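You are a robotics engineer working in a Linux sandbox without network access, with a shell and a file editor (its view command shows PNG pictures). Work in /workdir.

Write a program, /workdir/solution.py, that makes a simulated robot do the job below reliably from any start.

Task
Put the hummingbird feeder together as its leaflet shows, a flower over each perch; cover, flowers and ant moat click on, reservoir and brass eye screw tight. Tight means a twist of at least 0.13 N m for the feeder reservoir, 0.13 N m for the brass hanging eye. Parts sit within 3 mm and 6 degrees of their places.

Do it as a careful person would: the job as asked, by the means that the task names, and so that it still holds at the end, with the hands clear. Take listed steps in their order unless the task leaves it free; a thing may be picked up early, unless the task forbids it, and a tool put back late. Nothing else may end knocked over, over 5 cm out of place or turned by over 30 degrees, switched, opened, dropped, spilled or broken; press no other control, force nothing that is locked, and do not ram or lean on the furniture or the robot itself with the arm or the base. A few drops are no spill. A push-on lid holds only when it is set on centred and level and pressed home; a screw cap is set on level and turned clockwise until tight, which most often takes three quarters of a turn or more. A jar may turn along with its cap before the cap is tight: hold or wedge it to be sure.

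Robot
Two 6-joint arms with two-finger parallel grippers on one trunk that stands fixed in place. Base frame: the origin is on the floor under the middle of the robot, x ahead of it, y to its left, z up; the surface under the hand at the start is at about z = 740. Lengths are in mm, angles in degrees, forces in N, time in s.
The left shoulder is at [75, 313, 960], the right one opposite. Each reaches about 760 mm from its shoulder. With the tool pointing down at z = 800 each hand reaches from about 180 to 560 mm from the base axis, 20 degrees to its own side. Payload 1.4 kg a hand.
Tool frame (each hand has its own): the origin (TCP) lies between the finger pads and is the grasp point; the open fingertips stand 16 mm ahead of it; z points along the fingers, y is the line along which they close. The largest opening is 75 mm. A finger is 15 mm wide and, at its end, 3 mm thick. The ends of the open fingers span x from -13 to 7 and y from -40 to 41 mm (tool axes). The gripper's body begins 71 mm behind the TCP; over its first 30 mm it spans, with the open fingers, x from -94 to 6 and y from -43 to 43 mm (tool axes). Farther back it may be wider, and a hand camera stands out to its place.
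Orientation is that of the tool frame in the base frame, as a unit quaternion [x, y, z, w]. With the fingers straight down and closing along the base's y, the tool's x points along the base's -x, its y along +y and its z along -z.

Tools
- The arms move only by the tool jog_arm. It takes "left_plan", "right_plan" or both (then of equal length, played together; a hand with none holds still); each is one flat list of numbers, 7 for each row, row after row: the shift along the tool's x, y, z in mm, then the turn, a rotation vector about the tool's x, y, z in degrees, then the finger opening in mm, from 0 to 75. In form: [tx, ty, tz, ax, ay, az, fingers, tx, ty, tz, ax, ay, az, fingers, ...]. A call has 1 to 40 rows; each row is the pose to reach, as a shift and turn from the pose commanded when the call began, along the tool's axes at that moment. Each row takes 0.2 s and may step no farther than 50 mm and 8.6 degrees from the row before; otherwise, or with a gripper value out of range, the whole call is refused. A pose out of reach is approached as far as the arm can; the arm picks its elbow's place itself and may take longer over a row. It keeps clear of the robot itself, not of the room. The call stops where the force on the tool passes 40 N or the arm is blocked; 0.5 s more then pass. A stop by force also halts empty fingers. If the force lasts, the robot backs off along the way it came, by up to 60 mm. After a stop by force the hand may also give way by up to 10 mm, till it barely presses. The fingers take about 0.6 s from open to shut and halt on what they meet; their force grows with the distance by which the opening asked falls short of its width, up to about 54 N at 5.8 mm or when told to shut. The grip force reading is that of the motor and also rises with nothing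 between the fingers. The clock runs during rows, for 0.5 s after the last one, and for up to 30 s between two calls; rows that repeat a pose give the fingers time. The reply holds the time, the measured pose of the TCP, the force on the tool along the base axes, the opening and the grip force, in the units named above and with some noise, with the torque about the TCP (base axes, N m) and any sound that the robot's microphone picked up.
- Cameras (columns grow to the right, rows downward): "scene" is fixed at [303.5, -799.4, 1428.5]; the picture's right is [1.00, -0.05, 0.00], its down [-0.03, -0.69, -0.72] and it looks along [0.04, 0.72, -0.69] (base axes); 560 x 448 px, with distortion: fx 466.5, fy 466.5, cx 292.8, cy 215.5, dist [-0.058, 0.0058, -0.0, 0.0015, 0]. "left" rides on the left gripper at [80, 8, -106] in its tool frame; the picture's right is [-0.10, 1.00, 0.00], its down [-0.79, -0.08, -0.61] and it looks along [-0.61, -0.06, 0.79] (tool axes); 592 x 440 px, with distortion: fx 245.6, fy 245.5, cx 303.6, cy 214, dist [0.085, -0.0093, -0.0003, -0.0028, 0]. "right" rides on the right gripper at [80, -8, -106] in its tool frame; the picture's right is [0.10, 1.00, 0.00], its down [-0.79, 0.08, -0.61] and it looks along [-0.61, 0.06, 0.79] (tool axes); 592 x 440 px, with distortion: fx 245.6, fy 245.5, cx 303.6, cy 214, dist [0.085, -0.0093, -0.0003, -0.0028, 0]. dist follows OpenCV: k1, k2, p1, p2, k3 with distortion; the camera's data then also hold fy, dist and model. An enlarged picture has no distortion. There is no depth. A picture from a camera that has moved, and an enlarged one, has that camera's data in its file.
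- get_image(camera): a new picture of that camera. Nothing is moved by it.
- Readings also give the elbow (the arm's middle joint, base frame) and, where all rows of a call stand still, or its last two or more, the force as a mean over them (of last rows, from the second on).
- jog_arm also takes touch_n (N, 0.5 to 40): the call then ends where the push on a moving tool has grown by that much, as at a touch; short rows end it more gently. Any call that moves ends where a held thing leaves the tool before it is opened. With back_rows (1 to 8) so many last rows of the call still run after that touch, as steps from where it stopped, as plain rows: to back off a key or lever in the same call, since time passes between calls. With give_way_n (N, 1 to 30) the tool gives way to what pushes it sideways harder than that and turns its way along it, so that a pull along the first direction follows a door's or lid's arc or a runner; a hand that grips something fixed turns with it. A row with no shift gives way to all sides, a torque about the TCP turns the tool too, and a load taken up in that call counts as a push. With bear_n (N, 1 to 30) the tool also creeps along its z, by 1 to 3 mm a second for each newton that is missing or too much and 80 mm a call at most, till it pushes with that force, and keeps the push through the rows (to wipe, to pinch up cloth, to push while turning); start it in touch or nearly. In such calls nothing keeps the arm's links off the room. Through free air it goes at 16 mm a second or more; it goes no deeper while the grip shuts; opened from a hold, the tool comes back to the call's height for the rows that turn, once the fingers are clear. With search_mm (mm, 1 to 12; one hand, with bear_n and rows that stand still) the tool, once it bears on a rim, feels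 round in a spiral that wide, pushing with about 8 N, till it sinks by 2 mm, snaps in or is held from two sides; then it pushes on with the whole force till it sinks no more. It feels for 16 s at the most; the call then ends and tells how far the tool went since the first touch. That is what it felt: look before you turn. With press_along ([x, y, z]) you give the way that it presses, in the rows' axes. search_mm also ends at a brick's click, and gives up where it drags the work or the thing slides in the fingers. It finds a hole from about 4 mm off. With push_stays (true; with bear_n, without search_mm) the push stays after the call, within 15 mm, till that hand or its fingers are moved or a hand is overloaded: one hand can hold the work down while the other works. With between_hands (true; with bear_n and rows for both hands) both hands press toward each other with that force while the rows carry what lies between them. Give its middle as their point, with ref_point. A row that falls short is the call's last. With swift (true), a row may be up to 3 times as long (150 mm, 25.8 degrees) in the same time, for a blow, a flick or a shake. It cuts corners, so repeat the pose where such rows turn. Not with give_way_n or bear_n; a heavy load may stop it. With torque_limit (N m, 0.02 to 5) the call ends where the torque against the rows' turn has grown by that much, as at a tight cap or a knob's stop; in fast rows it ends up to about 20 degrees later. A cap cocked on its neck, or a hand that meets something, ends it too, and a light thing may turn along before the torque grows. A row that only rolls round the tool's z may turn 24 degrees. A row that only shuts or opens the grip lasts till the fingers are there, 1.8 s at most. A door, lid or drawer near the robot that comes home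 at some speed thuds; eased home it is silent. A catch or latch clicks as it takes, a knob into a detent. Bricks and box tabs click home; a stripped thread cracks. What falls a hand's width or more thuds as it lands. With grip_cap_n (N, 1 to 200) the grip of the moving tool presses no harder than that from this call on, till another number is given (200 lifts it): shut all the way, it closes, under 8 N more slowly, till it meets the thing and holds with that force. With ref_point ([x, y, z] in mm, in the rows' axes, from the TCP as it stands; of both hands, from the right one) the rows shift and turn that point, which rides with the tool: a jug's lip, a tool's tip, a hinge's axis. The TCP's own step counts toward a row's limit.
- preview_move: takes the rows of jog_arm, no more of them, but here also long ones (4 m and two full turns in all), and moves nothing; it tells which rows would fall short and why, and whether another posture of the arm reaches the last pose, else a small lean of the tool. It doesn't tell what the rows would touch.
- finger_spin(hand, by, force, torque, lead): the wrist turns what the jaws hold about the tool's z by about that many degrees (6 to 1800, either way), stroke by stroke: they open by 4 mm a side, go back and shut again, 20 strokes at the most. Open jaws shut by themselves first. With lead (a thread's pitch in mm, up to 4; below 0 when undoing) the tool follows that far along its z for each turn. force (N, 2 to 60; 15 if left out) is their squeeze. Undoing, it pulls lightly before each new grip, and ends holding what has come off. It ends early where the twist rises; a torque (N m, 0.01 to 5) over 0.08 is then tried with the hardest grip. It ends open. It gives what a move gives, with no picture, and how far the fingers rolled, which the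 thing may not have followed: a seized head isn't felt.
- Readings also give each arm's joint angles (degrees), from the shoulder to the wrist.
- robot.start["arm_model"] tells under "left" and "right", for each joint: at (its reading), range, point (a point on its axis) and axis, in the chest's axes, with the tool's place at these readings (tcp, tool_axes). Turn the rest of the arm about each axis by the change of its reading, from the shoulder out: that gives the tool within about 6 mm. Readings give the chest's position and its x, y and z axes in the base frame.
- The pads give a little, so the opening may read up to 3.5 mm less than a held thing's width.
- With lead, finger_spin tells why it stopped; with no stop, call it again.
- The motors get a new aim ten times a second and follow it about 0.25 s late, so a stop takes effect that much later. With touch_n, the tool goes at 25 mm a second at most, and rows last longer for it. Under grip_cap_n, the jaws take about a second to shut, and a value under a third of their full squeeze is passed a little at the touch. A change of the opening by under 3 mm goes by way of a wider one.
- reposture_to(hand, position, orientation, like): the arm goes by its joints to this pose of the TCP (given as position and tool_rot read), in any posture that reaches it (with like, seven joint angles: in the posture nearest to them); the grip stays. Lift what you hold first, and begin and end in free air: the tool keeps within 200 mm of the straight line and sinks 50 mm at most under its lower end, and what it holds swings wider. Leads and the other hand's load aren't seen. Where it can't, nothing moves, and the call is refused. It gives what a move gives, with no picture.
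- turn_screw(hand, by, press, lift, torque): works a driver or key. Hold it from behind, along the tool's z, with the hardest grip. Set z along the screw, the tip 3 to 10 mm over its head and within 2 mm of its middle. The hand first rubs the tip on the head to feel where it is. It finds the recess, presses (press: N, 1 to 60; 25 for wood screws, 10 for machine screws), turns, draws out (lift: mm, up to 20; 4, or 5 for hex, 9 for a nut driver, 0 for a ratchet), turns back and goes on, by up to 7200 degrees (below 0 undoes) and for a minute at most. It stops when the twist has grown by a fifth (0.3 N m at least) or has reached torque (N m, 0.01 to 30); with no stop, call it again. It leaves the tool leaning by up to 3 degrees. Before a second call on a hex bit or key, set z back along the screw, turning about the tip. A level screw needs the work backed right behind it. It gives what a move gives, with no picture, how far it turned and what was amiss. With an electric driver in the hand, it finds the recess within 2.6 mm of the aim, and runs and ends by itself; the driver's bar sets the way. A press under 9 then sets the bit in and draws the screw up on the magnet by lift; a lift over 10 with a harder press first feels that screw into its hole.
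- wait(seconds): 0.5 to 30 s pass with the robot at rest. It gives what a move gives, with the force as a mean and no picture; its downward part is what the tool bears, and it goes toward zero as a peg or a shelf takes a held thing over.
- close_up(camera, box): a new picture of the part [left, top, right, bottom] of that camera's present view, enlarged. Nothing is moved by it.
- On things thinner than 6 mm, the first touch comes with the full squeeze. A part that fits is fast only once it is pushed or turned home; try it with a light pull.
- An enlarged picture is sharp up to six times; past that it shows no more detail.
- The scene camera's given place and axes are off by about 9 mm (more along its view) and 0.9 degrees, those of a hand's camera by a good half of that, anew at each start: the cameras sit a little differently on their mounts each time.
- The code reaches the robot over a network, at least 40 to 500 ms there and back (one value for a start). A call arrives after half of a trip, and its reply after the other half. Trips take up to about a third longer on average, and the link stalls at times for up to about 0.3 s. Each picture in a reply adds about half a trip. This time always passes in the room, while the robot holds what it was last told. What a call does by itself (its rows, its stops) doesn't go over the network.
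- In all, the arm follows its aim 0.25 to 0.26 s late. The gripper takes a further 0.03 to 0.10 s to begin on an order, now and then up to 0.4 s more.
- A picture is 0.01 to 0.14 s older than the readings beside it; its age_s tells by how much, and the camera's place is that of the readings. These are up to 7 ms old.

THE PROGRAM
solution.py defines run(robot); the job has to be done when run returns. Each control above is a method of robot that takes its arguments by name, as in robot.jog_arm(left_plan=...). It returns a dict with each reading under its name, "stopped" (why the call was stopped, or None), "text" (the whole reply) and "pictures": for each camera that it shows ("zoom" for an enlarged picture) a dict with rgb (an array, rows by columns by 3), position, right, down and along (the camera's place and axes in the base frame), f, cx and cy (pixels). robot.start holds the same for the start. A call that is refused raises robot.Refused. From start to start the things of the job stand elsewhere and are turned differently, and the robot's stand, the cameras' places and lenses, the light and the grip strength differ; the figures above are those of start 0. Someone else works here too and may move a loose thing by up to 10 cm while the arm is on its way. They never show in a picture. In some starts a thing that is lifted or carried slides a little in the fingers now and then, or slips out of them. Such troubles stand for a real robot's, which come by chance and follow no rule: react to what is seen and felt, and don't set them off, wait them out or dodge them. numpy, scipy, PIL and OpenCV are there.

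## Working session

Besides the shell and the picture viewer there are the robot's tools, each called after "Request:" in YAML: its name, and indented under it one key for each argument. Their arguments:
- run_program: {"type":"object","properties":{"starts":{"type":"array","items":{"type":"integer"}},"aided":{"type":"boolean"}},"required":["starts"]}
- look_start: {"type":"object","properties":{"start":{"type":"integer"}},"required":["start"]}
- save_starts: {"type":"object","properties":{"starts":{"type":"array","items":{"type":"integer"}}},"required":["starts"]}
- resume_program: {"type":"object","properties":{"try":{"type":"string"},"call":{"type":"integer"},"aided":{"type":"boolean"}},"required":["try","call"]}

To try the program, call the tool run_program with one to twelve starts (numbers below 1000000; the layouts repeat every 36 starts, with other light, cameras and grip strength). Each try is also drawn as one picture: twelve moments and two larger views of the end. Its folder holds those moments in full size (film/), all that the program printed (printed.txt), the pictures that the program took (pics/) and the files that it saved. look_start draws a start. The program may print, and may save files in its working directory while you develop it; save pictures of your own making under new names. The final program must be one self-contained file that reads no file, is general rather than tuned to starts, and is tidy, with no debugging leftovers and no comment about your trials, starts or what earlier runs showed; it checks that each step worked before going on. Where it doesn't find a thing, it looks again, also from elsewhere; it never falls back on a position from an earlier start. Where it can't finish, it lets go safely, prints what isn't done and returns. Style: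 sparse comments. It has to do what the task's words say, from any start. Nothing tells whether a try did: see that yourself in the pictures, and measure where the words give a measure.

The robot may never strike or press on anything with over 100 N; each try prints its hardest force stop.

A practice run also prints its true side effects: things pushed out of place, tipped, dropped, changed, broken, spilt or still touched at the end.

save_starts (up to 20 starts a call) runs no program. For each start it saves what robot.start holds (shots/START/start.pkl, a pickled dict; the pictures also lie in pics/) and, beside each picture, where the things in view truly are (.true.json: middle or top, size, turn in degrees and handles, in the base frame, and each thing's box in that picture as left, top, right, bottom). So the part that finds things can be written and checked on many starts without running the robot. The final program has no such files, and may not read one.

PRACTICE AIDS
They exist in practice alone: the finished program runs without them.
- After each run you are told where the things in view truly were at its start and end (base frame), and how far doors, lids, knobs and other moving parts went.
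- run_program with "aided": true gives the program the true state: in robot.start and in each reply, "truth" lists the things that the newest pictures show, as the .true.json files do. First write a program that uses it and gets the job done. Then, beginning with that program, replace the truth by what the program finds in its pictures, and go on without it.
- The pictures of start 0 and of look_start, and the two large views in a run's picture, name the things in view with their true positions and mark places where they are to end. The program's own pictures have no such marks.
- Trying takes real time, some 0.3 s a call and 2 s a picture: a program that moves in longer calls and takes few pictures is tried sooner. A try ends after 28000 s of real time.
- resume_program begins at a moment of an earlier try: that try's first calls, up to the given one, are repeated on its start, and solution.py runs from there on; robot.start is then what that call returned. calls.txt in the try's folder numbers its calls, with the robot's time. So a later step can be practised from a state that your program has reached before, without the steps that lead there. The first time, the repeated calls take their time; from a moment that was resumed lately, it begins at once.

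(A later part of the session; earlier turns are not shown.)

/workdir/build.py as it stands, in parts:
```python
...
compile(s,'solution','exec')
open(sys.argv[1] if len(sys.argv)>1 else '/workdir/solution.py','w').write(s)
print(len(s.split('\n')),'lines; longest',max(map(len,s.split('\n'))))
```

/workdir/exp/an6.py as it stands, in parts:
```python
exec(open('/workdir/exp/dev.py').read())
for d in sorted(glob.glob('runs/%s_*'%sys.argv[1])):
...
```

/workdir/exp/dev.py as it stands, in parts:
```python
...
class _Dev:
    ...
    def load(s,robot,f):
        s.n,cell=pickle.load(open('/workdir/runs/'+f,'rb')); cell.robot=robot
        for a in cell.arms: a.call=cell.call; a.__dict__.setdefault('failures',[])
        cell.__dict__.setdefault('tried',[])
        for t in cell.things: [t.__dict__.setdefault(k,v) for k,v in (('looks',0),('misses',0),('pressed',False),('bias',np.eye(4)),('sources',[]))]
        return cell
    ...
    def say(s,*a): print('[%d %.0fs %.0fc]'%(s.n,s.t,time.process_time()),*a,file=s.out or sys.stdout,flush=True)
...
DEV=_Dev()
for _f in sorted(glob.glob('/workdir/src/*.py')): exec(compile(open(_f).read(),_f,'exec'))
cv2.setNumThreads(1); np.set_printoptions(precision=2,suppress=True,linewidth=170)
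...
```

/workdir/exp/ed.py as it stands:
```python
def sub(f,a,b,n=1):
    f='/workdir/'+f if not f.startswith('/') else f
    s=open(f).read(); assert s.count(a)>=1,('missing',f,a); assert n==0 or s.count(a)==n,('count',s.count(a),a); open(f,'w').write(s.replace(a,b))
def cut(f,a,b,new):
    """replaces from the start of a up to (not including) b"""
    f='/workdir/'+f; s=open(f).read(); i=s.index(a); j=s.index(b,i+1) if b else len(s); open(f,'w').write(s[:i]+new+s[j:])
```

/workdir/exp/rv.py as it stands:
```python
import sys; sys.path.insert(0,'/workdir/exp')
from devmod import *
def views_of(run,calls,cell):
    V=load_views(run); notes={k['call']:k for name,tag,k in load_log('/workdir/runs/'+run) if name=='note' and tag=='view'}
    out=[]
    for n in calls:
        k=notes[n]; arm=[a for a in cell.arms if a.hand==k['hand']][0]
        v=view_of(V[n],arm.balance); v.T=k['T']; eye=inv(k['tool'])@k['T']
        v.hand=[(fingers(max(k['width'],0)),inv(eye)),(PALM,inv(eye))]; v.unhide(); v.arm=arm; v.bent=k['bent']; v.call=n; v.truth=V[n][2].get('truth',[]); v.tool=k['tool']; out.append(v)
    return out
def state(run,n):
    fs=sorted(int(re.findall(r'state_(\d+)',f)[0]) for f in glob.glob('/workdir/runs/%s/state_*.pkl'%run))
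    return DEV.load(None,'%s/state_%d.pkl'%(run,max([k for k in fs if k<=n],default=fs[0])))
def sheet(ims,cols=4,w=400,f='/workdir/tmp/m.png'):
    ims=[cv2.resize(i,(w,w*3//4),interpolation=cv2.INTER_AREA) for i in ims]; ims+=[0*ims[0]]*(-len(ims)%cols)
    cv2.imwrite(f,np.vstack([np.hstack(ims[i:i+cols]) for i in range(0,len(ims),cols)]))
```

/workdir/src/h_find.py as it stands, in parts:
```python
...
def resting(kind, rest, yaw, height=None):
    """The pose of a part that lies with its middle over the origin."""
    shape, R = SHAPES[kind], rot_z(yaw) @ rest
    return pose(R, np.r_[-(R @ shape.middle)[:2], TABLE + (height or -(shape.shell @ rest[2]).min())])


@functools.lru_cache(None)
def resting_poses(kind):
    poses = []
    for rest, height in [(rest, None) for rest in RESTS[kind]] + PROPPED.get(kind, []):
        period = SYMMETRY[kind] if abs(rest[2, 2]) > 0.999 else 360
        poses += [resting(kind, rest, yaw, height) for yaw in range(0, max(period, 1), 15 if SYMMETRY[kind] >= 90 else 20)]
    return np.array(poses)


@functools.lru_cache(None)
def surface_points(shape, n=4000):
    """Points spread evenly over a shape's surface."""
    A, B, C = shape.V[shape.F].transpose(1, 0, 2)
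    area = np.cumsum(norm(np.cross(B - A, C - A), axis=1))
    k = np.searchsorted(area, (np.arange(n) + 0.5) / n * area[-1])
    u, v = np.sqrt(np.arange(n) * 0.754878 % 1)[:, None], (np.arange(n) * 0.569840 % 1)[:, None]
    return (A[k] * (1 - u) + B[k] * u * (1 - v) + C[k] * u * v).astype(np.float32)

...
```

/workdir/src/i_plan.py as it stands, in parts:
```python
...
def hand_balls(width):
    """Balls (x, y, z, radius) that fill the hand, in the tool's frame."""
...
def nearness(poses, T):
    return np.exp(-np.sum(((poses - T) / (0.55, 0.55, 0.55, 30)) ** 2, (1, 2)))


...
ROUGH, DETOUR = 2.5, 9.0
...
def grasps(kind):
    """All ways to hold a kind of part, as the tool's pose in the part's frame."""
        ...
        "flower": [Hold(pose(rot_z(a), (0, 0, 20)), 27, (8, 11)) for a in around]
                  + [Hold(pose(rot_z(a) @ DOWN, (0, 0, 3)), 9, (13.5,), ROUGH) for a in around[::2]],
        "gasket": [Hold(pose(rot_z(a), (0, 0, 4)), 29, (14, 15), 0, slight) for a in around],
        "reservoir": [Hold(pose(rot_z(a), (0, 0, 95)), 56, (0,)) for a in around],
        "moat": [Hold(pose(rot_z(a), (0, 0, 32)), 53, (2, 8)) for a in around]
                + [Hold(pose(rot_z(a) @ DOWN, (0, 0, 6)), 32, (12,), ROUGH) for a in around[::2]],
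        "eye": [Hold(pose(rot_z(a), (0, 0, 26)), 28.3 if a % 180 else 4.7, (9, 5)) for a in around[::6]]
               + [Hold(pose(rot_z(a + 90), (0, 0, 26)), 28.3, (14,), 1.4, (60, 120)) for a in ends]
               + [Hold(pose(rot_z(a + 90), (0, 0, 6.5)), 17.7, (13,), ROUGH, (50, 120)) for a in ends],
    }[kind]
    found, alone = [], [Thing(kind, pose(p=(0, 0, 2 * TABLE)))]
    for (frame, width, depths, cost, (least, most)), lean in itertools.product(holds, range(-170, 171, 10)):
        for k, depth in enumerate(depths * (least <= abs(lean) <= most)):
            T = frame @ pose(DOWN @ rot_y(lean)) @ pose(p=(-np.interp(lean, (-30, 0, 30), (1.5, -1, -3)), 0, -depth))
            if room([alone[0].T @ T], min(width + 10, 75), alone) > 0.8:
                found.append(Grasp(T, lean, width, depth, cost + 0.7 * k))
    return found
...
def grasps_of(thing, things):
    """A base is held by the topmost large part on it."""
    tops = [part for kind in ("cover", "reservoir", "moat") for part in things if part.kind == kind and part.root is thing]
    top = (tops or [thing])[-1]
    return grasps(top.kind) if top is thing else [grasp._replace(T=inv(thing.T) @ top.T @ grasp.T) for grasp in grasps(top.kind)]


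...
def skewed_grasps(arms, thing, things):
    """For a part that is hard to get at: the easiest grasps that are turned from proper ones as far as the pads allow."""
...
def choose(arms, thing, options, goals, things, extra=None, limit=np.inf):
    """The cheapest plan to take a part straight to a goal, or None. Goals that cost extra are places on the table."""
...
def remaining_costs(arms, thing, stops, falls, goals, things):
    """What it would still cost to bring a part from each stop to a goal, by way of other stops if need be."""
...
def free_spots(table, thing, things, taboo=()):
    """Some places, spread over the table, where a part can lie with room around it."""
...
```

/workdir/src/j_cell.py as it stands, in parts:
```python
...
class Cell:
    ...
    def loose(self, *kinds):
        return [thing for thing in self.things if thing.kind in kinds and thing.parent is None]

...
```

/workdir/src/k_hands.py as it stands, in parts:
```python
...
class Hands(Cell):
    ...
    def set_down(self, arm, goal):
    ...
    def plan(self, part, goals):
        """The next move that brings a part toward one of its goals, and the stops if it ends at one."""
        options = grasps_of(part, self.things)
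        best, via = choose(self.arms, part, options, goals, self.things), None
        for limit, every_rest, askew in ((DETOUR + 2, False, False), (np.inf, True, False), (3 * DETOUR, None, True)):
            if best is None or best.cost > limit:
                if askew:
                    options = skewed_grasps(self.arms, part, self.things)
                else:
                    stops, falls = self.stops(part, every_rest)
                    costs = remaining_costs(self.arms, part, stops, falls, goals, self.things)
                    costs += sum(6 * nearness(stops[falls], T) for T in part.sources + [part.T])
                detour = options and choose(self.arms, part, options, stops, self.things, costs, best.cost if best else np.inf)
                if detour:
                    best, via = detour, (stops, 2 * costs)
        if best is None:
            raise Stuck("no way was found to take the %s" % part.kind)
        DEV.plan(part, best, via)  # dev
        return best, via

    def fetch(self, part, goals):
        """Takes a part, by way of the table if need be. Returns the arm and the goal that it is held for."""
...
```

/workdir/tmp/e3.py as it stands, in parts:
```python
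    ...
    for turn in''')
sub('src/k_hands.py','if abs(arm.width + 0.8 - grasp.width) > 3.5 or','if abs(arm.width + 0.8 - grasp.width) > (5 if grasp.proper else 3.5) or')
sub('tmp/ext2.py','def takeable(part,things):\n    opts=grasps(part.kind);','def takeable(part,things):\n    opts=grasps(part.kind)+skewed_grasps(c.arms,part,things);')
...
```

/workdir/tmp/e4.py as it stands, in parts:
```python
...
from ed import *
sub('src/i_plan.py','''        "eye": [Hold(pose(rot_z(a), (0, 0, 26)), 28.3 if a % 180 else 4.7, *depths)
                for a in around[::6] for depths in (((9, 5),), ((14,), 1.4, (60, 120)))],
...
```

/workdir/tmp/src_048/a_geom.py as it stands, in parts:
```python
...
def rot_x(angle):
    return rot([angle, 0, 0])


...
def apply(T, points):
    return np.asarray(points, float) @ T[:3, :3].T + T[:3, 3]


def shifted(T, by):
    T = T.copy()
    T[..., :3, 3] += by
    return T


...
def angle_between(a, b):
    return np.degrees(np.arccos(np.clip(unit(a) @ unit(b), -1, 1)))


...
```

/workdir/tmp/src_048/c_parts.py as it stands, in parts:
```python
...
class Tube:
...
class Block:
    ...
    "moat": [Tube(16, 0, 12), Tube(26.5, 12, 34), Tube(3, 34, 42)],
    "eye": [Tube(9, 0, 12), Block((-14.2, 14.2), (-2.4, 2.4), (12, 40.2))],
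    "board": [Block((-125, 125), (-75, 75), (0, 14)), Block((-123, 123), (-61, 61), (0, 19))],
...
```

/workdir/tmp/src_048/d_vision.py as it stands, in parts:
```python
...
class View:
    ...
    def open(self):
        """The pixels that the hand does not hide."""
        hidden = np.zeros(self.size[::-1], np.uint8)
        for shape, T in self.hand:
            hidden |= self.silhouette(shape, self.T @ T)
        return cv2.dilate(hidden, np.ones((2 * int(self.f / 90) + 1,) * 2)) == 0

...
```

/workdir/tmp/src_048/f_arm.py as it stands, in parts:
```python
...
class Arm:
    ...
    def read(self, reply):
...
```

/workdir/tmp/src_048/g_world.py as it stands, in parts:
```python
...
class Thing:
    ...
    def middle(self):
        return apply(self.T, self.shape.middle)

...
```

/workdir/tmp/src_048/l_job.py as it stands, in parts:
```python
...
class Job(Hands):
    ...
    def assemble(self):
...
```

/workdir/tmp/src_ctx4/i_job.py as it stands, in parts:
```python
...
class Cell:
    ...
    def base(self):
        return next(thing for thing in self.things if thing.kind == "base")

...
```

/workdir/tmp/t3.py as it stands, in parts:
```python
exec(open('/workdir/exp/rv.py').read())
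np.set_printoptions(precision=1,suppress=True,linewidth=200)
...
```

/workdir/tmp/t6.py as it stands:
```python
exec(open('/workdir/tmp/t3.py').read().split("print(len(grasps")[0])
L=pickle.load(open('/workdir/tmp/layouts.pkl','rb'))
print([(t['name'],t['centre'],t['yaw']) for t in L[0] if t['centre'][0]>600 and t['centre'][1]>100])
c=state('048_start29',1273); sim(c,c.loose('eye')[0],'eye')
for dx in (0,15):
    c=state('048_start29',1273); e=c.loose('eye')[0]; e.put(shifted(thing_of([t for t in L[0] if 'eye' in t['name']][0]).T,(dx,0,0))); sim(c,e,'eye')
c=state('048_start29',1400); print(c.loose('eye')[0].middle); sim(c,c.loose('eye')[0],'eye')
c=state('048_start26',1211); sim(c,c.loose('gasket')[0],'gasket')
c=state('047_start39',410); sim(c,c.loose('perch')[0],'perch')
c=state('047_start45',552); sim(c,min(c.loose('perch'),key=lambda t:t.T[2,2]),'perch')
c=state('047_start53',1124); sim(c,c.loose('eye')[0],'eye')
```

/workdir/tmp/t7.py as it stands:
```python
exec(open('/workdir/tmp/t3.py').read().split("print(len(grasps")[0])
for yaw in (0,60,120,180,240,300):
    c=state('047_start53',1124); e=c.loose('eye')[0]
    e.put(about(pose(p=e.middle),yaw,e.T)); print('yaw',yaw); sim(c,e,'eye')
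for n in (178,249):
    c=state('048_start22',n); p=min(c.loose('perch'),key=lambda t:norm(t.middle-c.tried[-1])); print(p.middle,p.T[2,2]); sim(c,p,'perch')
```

```bash
cd /workdir && cat > tmp/t8.py <<'E'
exec(open('/workdir/tmp/t3.py').read().split("print(len(grasps")[0])
c=state('047_start53',1124); e=c.loose('eye')[0]
opts=[g for g in grasps('eye') if g.width==17.7]
print([(g.lean) for g in opts])
for g in opts:
    def low(T):
        b=hand_balls(27); P=apply(T@g.T,b[:,:3]); k=np.argmin(P[:,2]-b[:,3]); return 'tool %.0f low %.1f %s'%(angle_between((T@g.T)[:3,2],-UP),P[k,2]-b[k,3]-TABLE,b[k])
    if abs(g.lean)<80: print(g.lean,low(e.T),'|',low(resting('eye',rot_x(24),0)),'|',low(resting('eye',rot_x(-24),0)))
E
python3 tmp/t8.py
```

```text
[]
```

```bash
cd /workdir && cat > tmp/e5.py <<'E'
import sys; sys.path.insert(0,'/workdir/exp')
from ed import *
sub('src/i_plan.py','(0, 0, 6.5)), 17.7, (13,), ROUGH, (50, 120))','(0, 0, 2)), 17.7, (13,), ROUGH, (60, 120))')
sub('src/c_parts.py','''"eye": [Tube(9, 0, 12), Block((-14.2, 14.2), (-2.4, 2.4), (12, 40.2))],''','''"eye": [Tube(9, 0, 12), Block((-10, 10), (-2.4, 2.4), (12, 17)), Block((-14.2, 14.2), (-2.4, 2.4), (17, 40.2))],''')
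E
python3 tmp/e5.py; python3 tmp/t8.py; sed -i '/^for n in (178/,$d' tmp/t7.py; python3 tmp/t7.py | grep -v "^   .*s$"
```

```text
[-120, -110, -100, -90, -80, 60, 70, 80, 90, 100, 110, 120, -120, -110, -100, -90, -80, 60, 70, 80, 90, 100, 110, 120]
60 tool 163 low -262.2 [-105.    0. -180.   58.] | tool 36 low 0.8 [ -6.9 -14.1  15.5   0.3] | tool 84 low -133.8 [-105.    0. -180.   58.]
70 tool 173 low -252.1 [-105.    0. -180.   58.] | tool 46 low -16.2 [-89. -32. -78.  23.] | tool 94 low -167.8 [-105.    0. -180.   58.]
60 tool 43 low 3.3 [  4.5 -15.3  15.5   0.3] | tool 84 low -133.8 [-105.    0. -180.   58.] | tool 36 low 0.8 [ -6.9 -14.1  15.5   0.3]
70 tool 33 low 4.1 [  4.5 -15.3  15.5   0.3] | tool 94 low -167.8 [-105.    0. -180.   58.] | tool 46 low -16.2 [-89. -32. -78.  23.]
yaw 0
[1123 0s 1c] plan eye [451.  21. 747.] tilt 103 cost 23.5 left lean 60 w 17.7 open 39.7 tool 43 > 36 VIA [391. 362.] d 13 
[1123 0s 1c] plan eye [391. 362. 760.] tilt 0 cost 2.8 left lean -20 w 28.3 open 50.3 tool 20 > 20  d 9 
yaw 60
[1123 0s 2c] plan eye [451.  21. 747.] tilt 103 cost 23.5 right lean 60 w 17.7 open 39.7 tool 43 > 36 VIA [399. -42.] d 13 
[1123 0s 2c] plan eye [399. -42. 760.] tilt 0 cost 2.8 left lean -20 w 28.3 open 50.3 tool 20 > 20  d 9 
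yaw 120
[1123 0s 3c] plan eye [451.  21. 747.] tilt 103 cost 23.6 right lean 60 w 17.7 open 39.7 tool 43 > 36 VIA [399. -42.] d 13 
[1123 0s 3c] plan eye [399. -42. 760.] tilt 0 cost 2.8 left lean -20 w 28.3 open 50.3 tool 20 > 20  d 9 
yaw 180
[1123 0s 5c] plan eye [451.  21. 747.] tilt 103 cost 34.1 left lean -110 w 17.7 open 39.7 tool 7 > 7 VIA [405. -18.] d 13 
[1123 0s 6c] plan eye [395. -35. 746.] tilt 103 cost 23.6 right lean 60 w 17.7 open 39.7 tool 43 > 36 VIA [399. -42.] d 13 
[1123 0s 6c] plan eye [399. -42. 760.] tilt 0 cost 2.8 left lean -20 w 28.3 open 50.3 tool 20 > 20  d 9 
yaw 240
[1123 0s 7c] plan eye [451.  21. 747.] tilt 103 cost 34.1 left lean 100 w 17.7 open 39.7 tool 3 > 3 VIA [405. 372.] d 13 
[1123 0s 8c] plan eye [395. 355. 746.] tilt 103 cost 23.6 left lean 60 w 17.7 open 39.7 tool 43 > 36 VIA [391. 362.] d 13 
[1123 0s 8c] plan eye [391. 362. 760.] tilt 0 cost 2.8 left lean -20 w 28.3 open 50.3 tool 20 > 20  d 9 
yaw 300
[1123 0s 10c] plan eye [451.  21. 747.] tilt 103 cost 34.8 right lean 110 w 17.7 open 39.7 tool 7 > 7 VIA [412. -45.] d 13 
[1123 0s 11c] plan eye [395. -35. 746.] tilt 103 cost 23.6 left lean 60 w 17.7 open 39.7 tool 43 > 36 VIA [391. 362.] d 13 
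[1123 0s 11c] plan eye [391. 362. 760.] tilt 0 cost 2.8 left lean -20 w 28.3 open 50.3 tool 20 > 20  d 9 
```

```bash
cd /workdir && cat > tmp/e6.py <<'E'
import sys; sys.path.insert(0,'/workdir/exp')
from ed import *
cut('src/k_hands.py','        options = grasps_of(part, self.things)','        if best is None:\n            raise Stuck','''        @functools.lru_cache(None)
        def priced_stops(every_rest):
            stops, falls = self.stops(part, every_rest)
            return stops, (remaining_costs(self.arms, part, stops, falls, goals, self.things)
                           + sum(6 * nearness(stops[falls], T) for T in part.sources + [part.T]))

        best, via = choose(self.arms, part, grasps_of(part, self.things), goals, self.things), None
        for enough, every_rest, askew in ((DETOUR + 2, False, False), (1e9, True, False), (3 * DETOUR, False, True),
                                          (1e9, True, True)):
            limit = best.cost if best else np.inf
            if limit > enough:
                stops, costs = priced_stops(every_rest)
                options = skewed_grasps(self.arms, part, self.things) if askew else grasps_of(part, self.things)
                detour = options and choose(self.arms, part, options, stops, self.things, costs, limit)
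                if detour:
                    best, via = detour, (stops, 2 * costs)
''')
E
python3 tmp/e6.py; python3 tmp/t6.py | grep -v "^   .*s$" | cut -c1-170
cat > devbuild.py <<'E'
import glob,sys
src={f:open(f).read() for f in sorted(glob.glob('/workdir/src/*.py'))}
dev=open('/workdir/exp/dev.py').read().replace("for _f in sorted(glob.glob('/workdir/src/*.py')): exec(compile(open(_f).read(),_f,'exec'))","for _f,_s in SRC.items(): exec(compile(_s,_f,'exec'))")
assert 'SRC.items' in dev
open('/workdir/solution.py','w').write('import sys,types\nM=sys.modules["devmod"]=types.ModuleType("devmod")\nM.SRC=%r\nexec(%r,M.__dict__)\nfrom devmod import *\n'%(src,dev)+open(sys.argv[1]).read())
E
cat > tmp/w49.py <<'E'
Job.patience=10
_fit=Job.fit_part
def fit_part(self,kind):
    if kind=='eye' and 'truth' in self.robot.start and not hasattr(DEV,'laid') and self.loose('eye'):
        DEV.laid=True; eye=self.loose('eye')[0]
        if eye.middle[0]<480:
            DEV.say('TEST lay the eye down')
            goals=np.array([shifted(resting('eye',rot_x(a),yaw),(*s,3)) for a in (52,-52) for yaw in range(0,360,30) for s in free_spots(self.table,eye,self.things,[self.base.T])])
            self.set_down(*self.fetch(eye,goals))
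    return _fit(self,kind)
Job.fit_part=fit_part
@guarded
def run(robot): Job(robot).assemble()
E
python3 devbuild.py tmp/w49.py && python3 -c "
import solution; print(solution.run, solution.Job.patience)"; python3 - <<'E'
import pickle
L=pickle.load(open('/workdir/tmp/layouts.pkl','rb'))
for n in (26,31,29,13,17,21,30,18,0,22,14,15): print(n,[t['centre'][:2] for t in L[n] if 'eye' in t['name']],end='; ')
E
```

```text
[('feeder reservoir', [623.0, 357.0, 802.0], 103.0), ('brass hanging eye', [726.0, 315.0, 761.0], 99.0)]
[1269 0s 1c] plan eye [738. 293. 760.] tilt 0 cost 25.8 left lean -50 w 28.3 open 50.3 tool 51 > 28 VIA [346. 302.] d 9 SKEW [10.  0. -0.]
[1269 0s 1c] plan eye [346. 302. 760.] tilt 0 cost 2.4 left lean 10 w 28.3 open 50.3 tool 10 > 10  d 9 
[1269 0s 2c] plan eye [726. 315. 761.] tilt 0 cost 20.6 left lean -50 w 28.3 open 50.3 tool 50 > 26 VIA [331. 258.] d 9 
[1269 0s 2c] plan eye [331. 258. 760.] tilt 0 cost 2.4 left lean 10 w 28.3 open 50.3 tool 10 > 10  d 9 
[1269 0s 3c] plan eye [741. 315. 761.] tilt 0 cost 24.7 left lean -50 w 28.3 open 50.3 tool 50 > 26 VIA [331. 258.] d 9 
[1269 0s 3c] plan eye [331. 258. 760.] tilt 0 cost 2.4 left lean 10 w 28.3 open 50.3 tool 10 > 10  d 9 
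[758.5 313.7 746.6]
no way was found to take the eye
no way was found to take the gasket
[408 0s 19c] plan perch [ 233. -294.  752.] tilt 91 cost 31.4 right lean 10 w 6 open 28 tool 19 > 58 VIA [ 447. -139.] d 12 SKEW [10. -0.  0.]
[408 0s 19c] plan perch [ 440. -125.  747.] tilt 23 cost 6.6 right lean -20 w 14 open 36 tool 3 > 20  d 15 
[549 0s 21c] plan perch [ 314. -448.  751.] tilt 90 cost 26.9 right lean -50 w 6 open 28 tool 42 > 44 VIA [ 283. -318.] d 12 
[549 0s 21c] plan perch [ 275. -305.  747.] tilt 23 cost 3.8 right lean 0 w 14 open 36 tool 23 > 0  d 15 
[1123 0s 22c] plan eye [451.  21. 747.] tilt 103 cost 23.5 left lean 60 w 17.7 open 39.7 tool 43 > 36 VIA [391. 362.] d 13 
[1123 0s 22c] plan eye [391. 362. 760.] tilt 0 cost 2.8 left lean -20 w 28.3 open 50.3 tool 20 > 20  d 9 
<function guarded.<locals>.run at 0x7f87e513b880> 10
26 [[304.0, 390.0]]; 31 [[542.0, 372.0]]; 29 [[744.0, 289.0]]; 13 [[632.0, 17.0]]; 17 [[476.0, 10.0]]; 21 [[443.0, 390.0]]; 30 [[529.0, 282.0]]; 18 [[508.0, 419.0]]; 0 [[726.0, 315.0]]; 22 [[634.0, 485.0]]; 14 [[426.0, 160.0]]; 15 [[597.0, 84.0]]; 
```

```bash
cd /workdir && python3 - <<'E'
import sys; sys.path.insert(0,'/workdir/exp')
from ed import *
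sub('src/k_hands.py','''            return stops, (remaining_costs(self.arms, part, stops, falls, goals, self.things)
                           + sum(6 * nearness(stops[falls], T) for T in part.sources + [part.T]))
''','''            costs = remaining_costs(self.arms, part, stops, falls, goals, self.things) + 4 * (falls < np.arange(len(falls)))
            return stops, costs + sum(6 * nearness(stops[falls], T) for T in part.sources + [part.T])
''')
E
python3 tmp/t6.py | grep -v "^   .*s$" | cut -c1-170 | sed -n '2p;4p;10,15p'; sed -i 's/eye.middle\[0\]<480/eye.middle[0]<520/' tmp/w49.py; python3 devbuild.py tmp/w49.py && python3 -c "
import solution; print(solution.Job.patience)"
```

```text
[1269 0s 1c] plan eye [738. 293. 760.] tilt 0 cost 28.9 left lean -50 w 28.3 open 50.3 tool 51 > 51 VIA [335. 265.] d 9 SKEW [10.  0. -0.]
[1269 0s 2c] plan eye [726. 315. 761.] tilt 0 cost 23.7 left lean -50 w 28.3 open 50.3 tool 50 > 50 VIA [350. 295.] d 9 
no way was found to take the gasket
[408 0s 18c] plan perch [ 233. -294.  752.] tilt 91 cost 35.4 right lean 10 w 6 open 28 tool 19 > 58 VIA [ 447. -139.] d 12 SKEW [10. -0.  0.]
[408 0s 19c] plan perch [ 440. -125.  747.] tilt 23 cost 6.6 right lean -20 w 14 open 36 tool 3 > 20  d 15 
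[549 0s 23c] plan perch [ 314. -448.  751.] tilt 90 cost 30.9 right lean -50 w 6 open 28 tool 42 > 44 VIA [ 283. -318.] d 12 
[549 0s 24c] plan perch [ 275. -305.  747.] tilt 23 cost 3.8 right lean 0 w 14 open 36 tool 23 > 0  d 15 
[1123 0s 25c] plan eye [451.  21. 747.] tilt 103 cost 27.5 left lean 60 w 17.7 open 39.7 tool 43 > 36 VIA [391. 362.] d 13 
10
```

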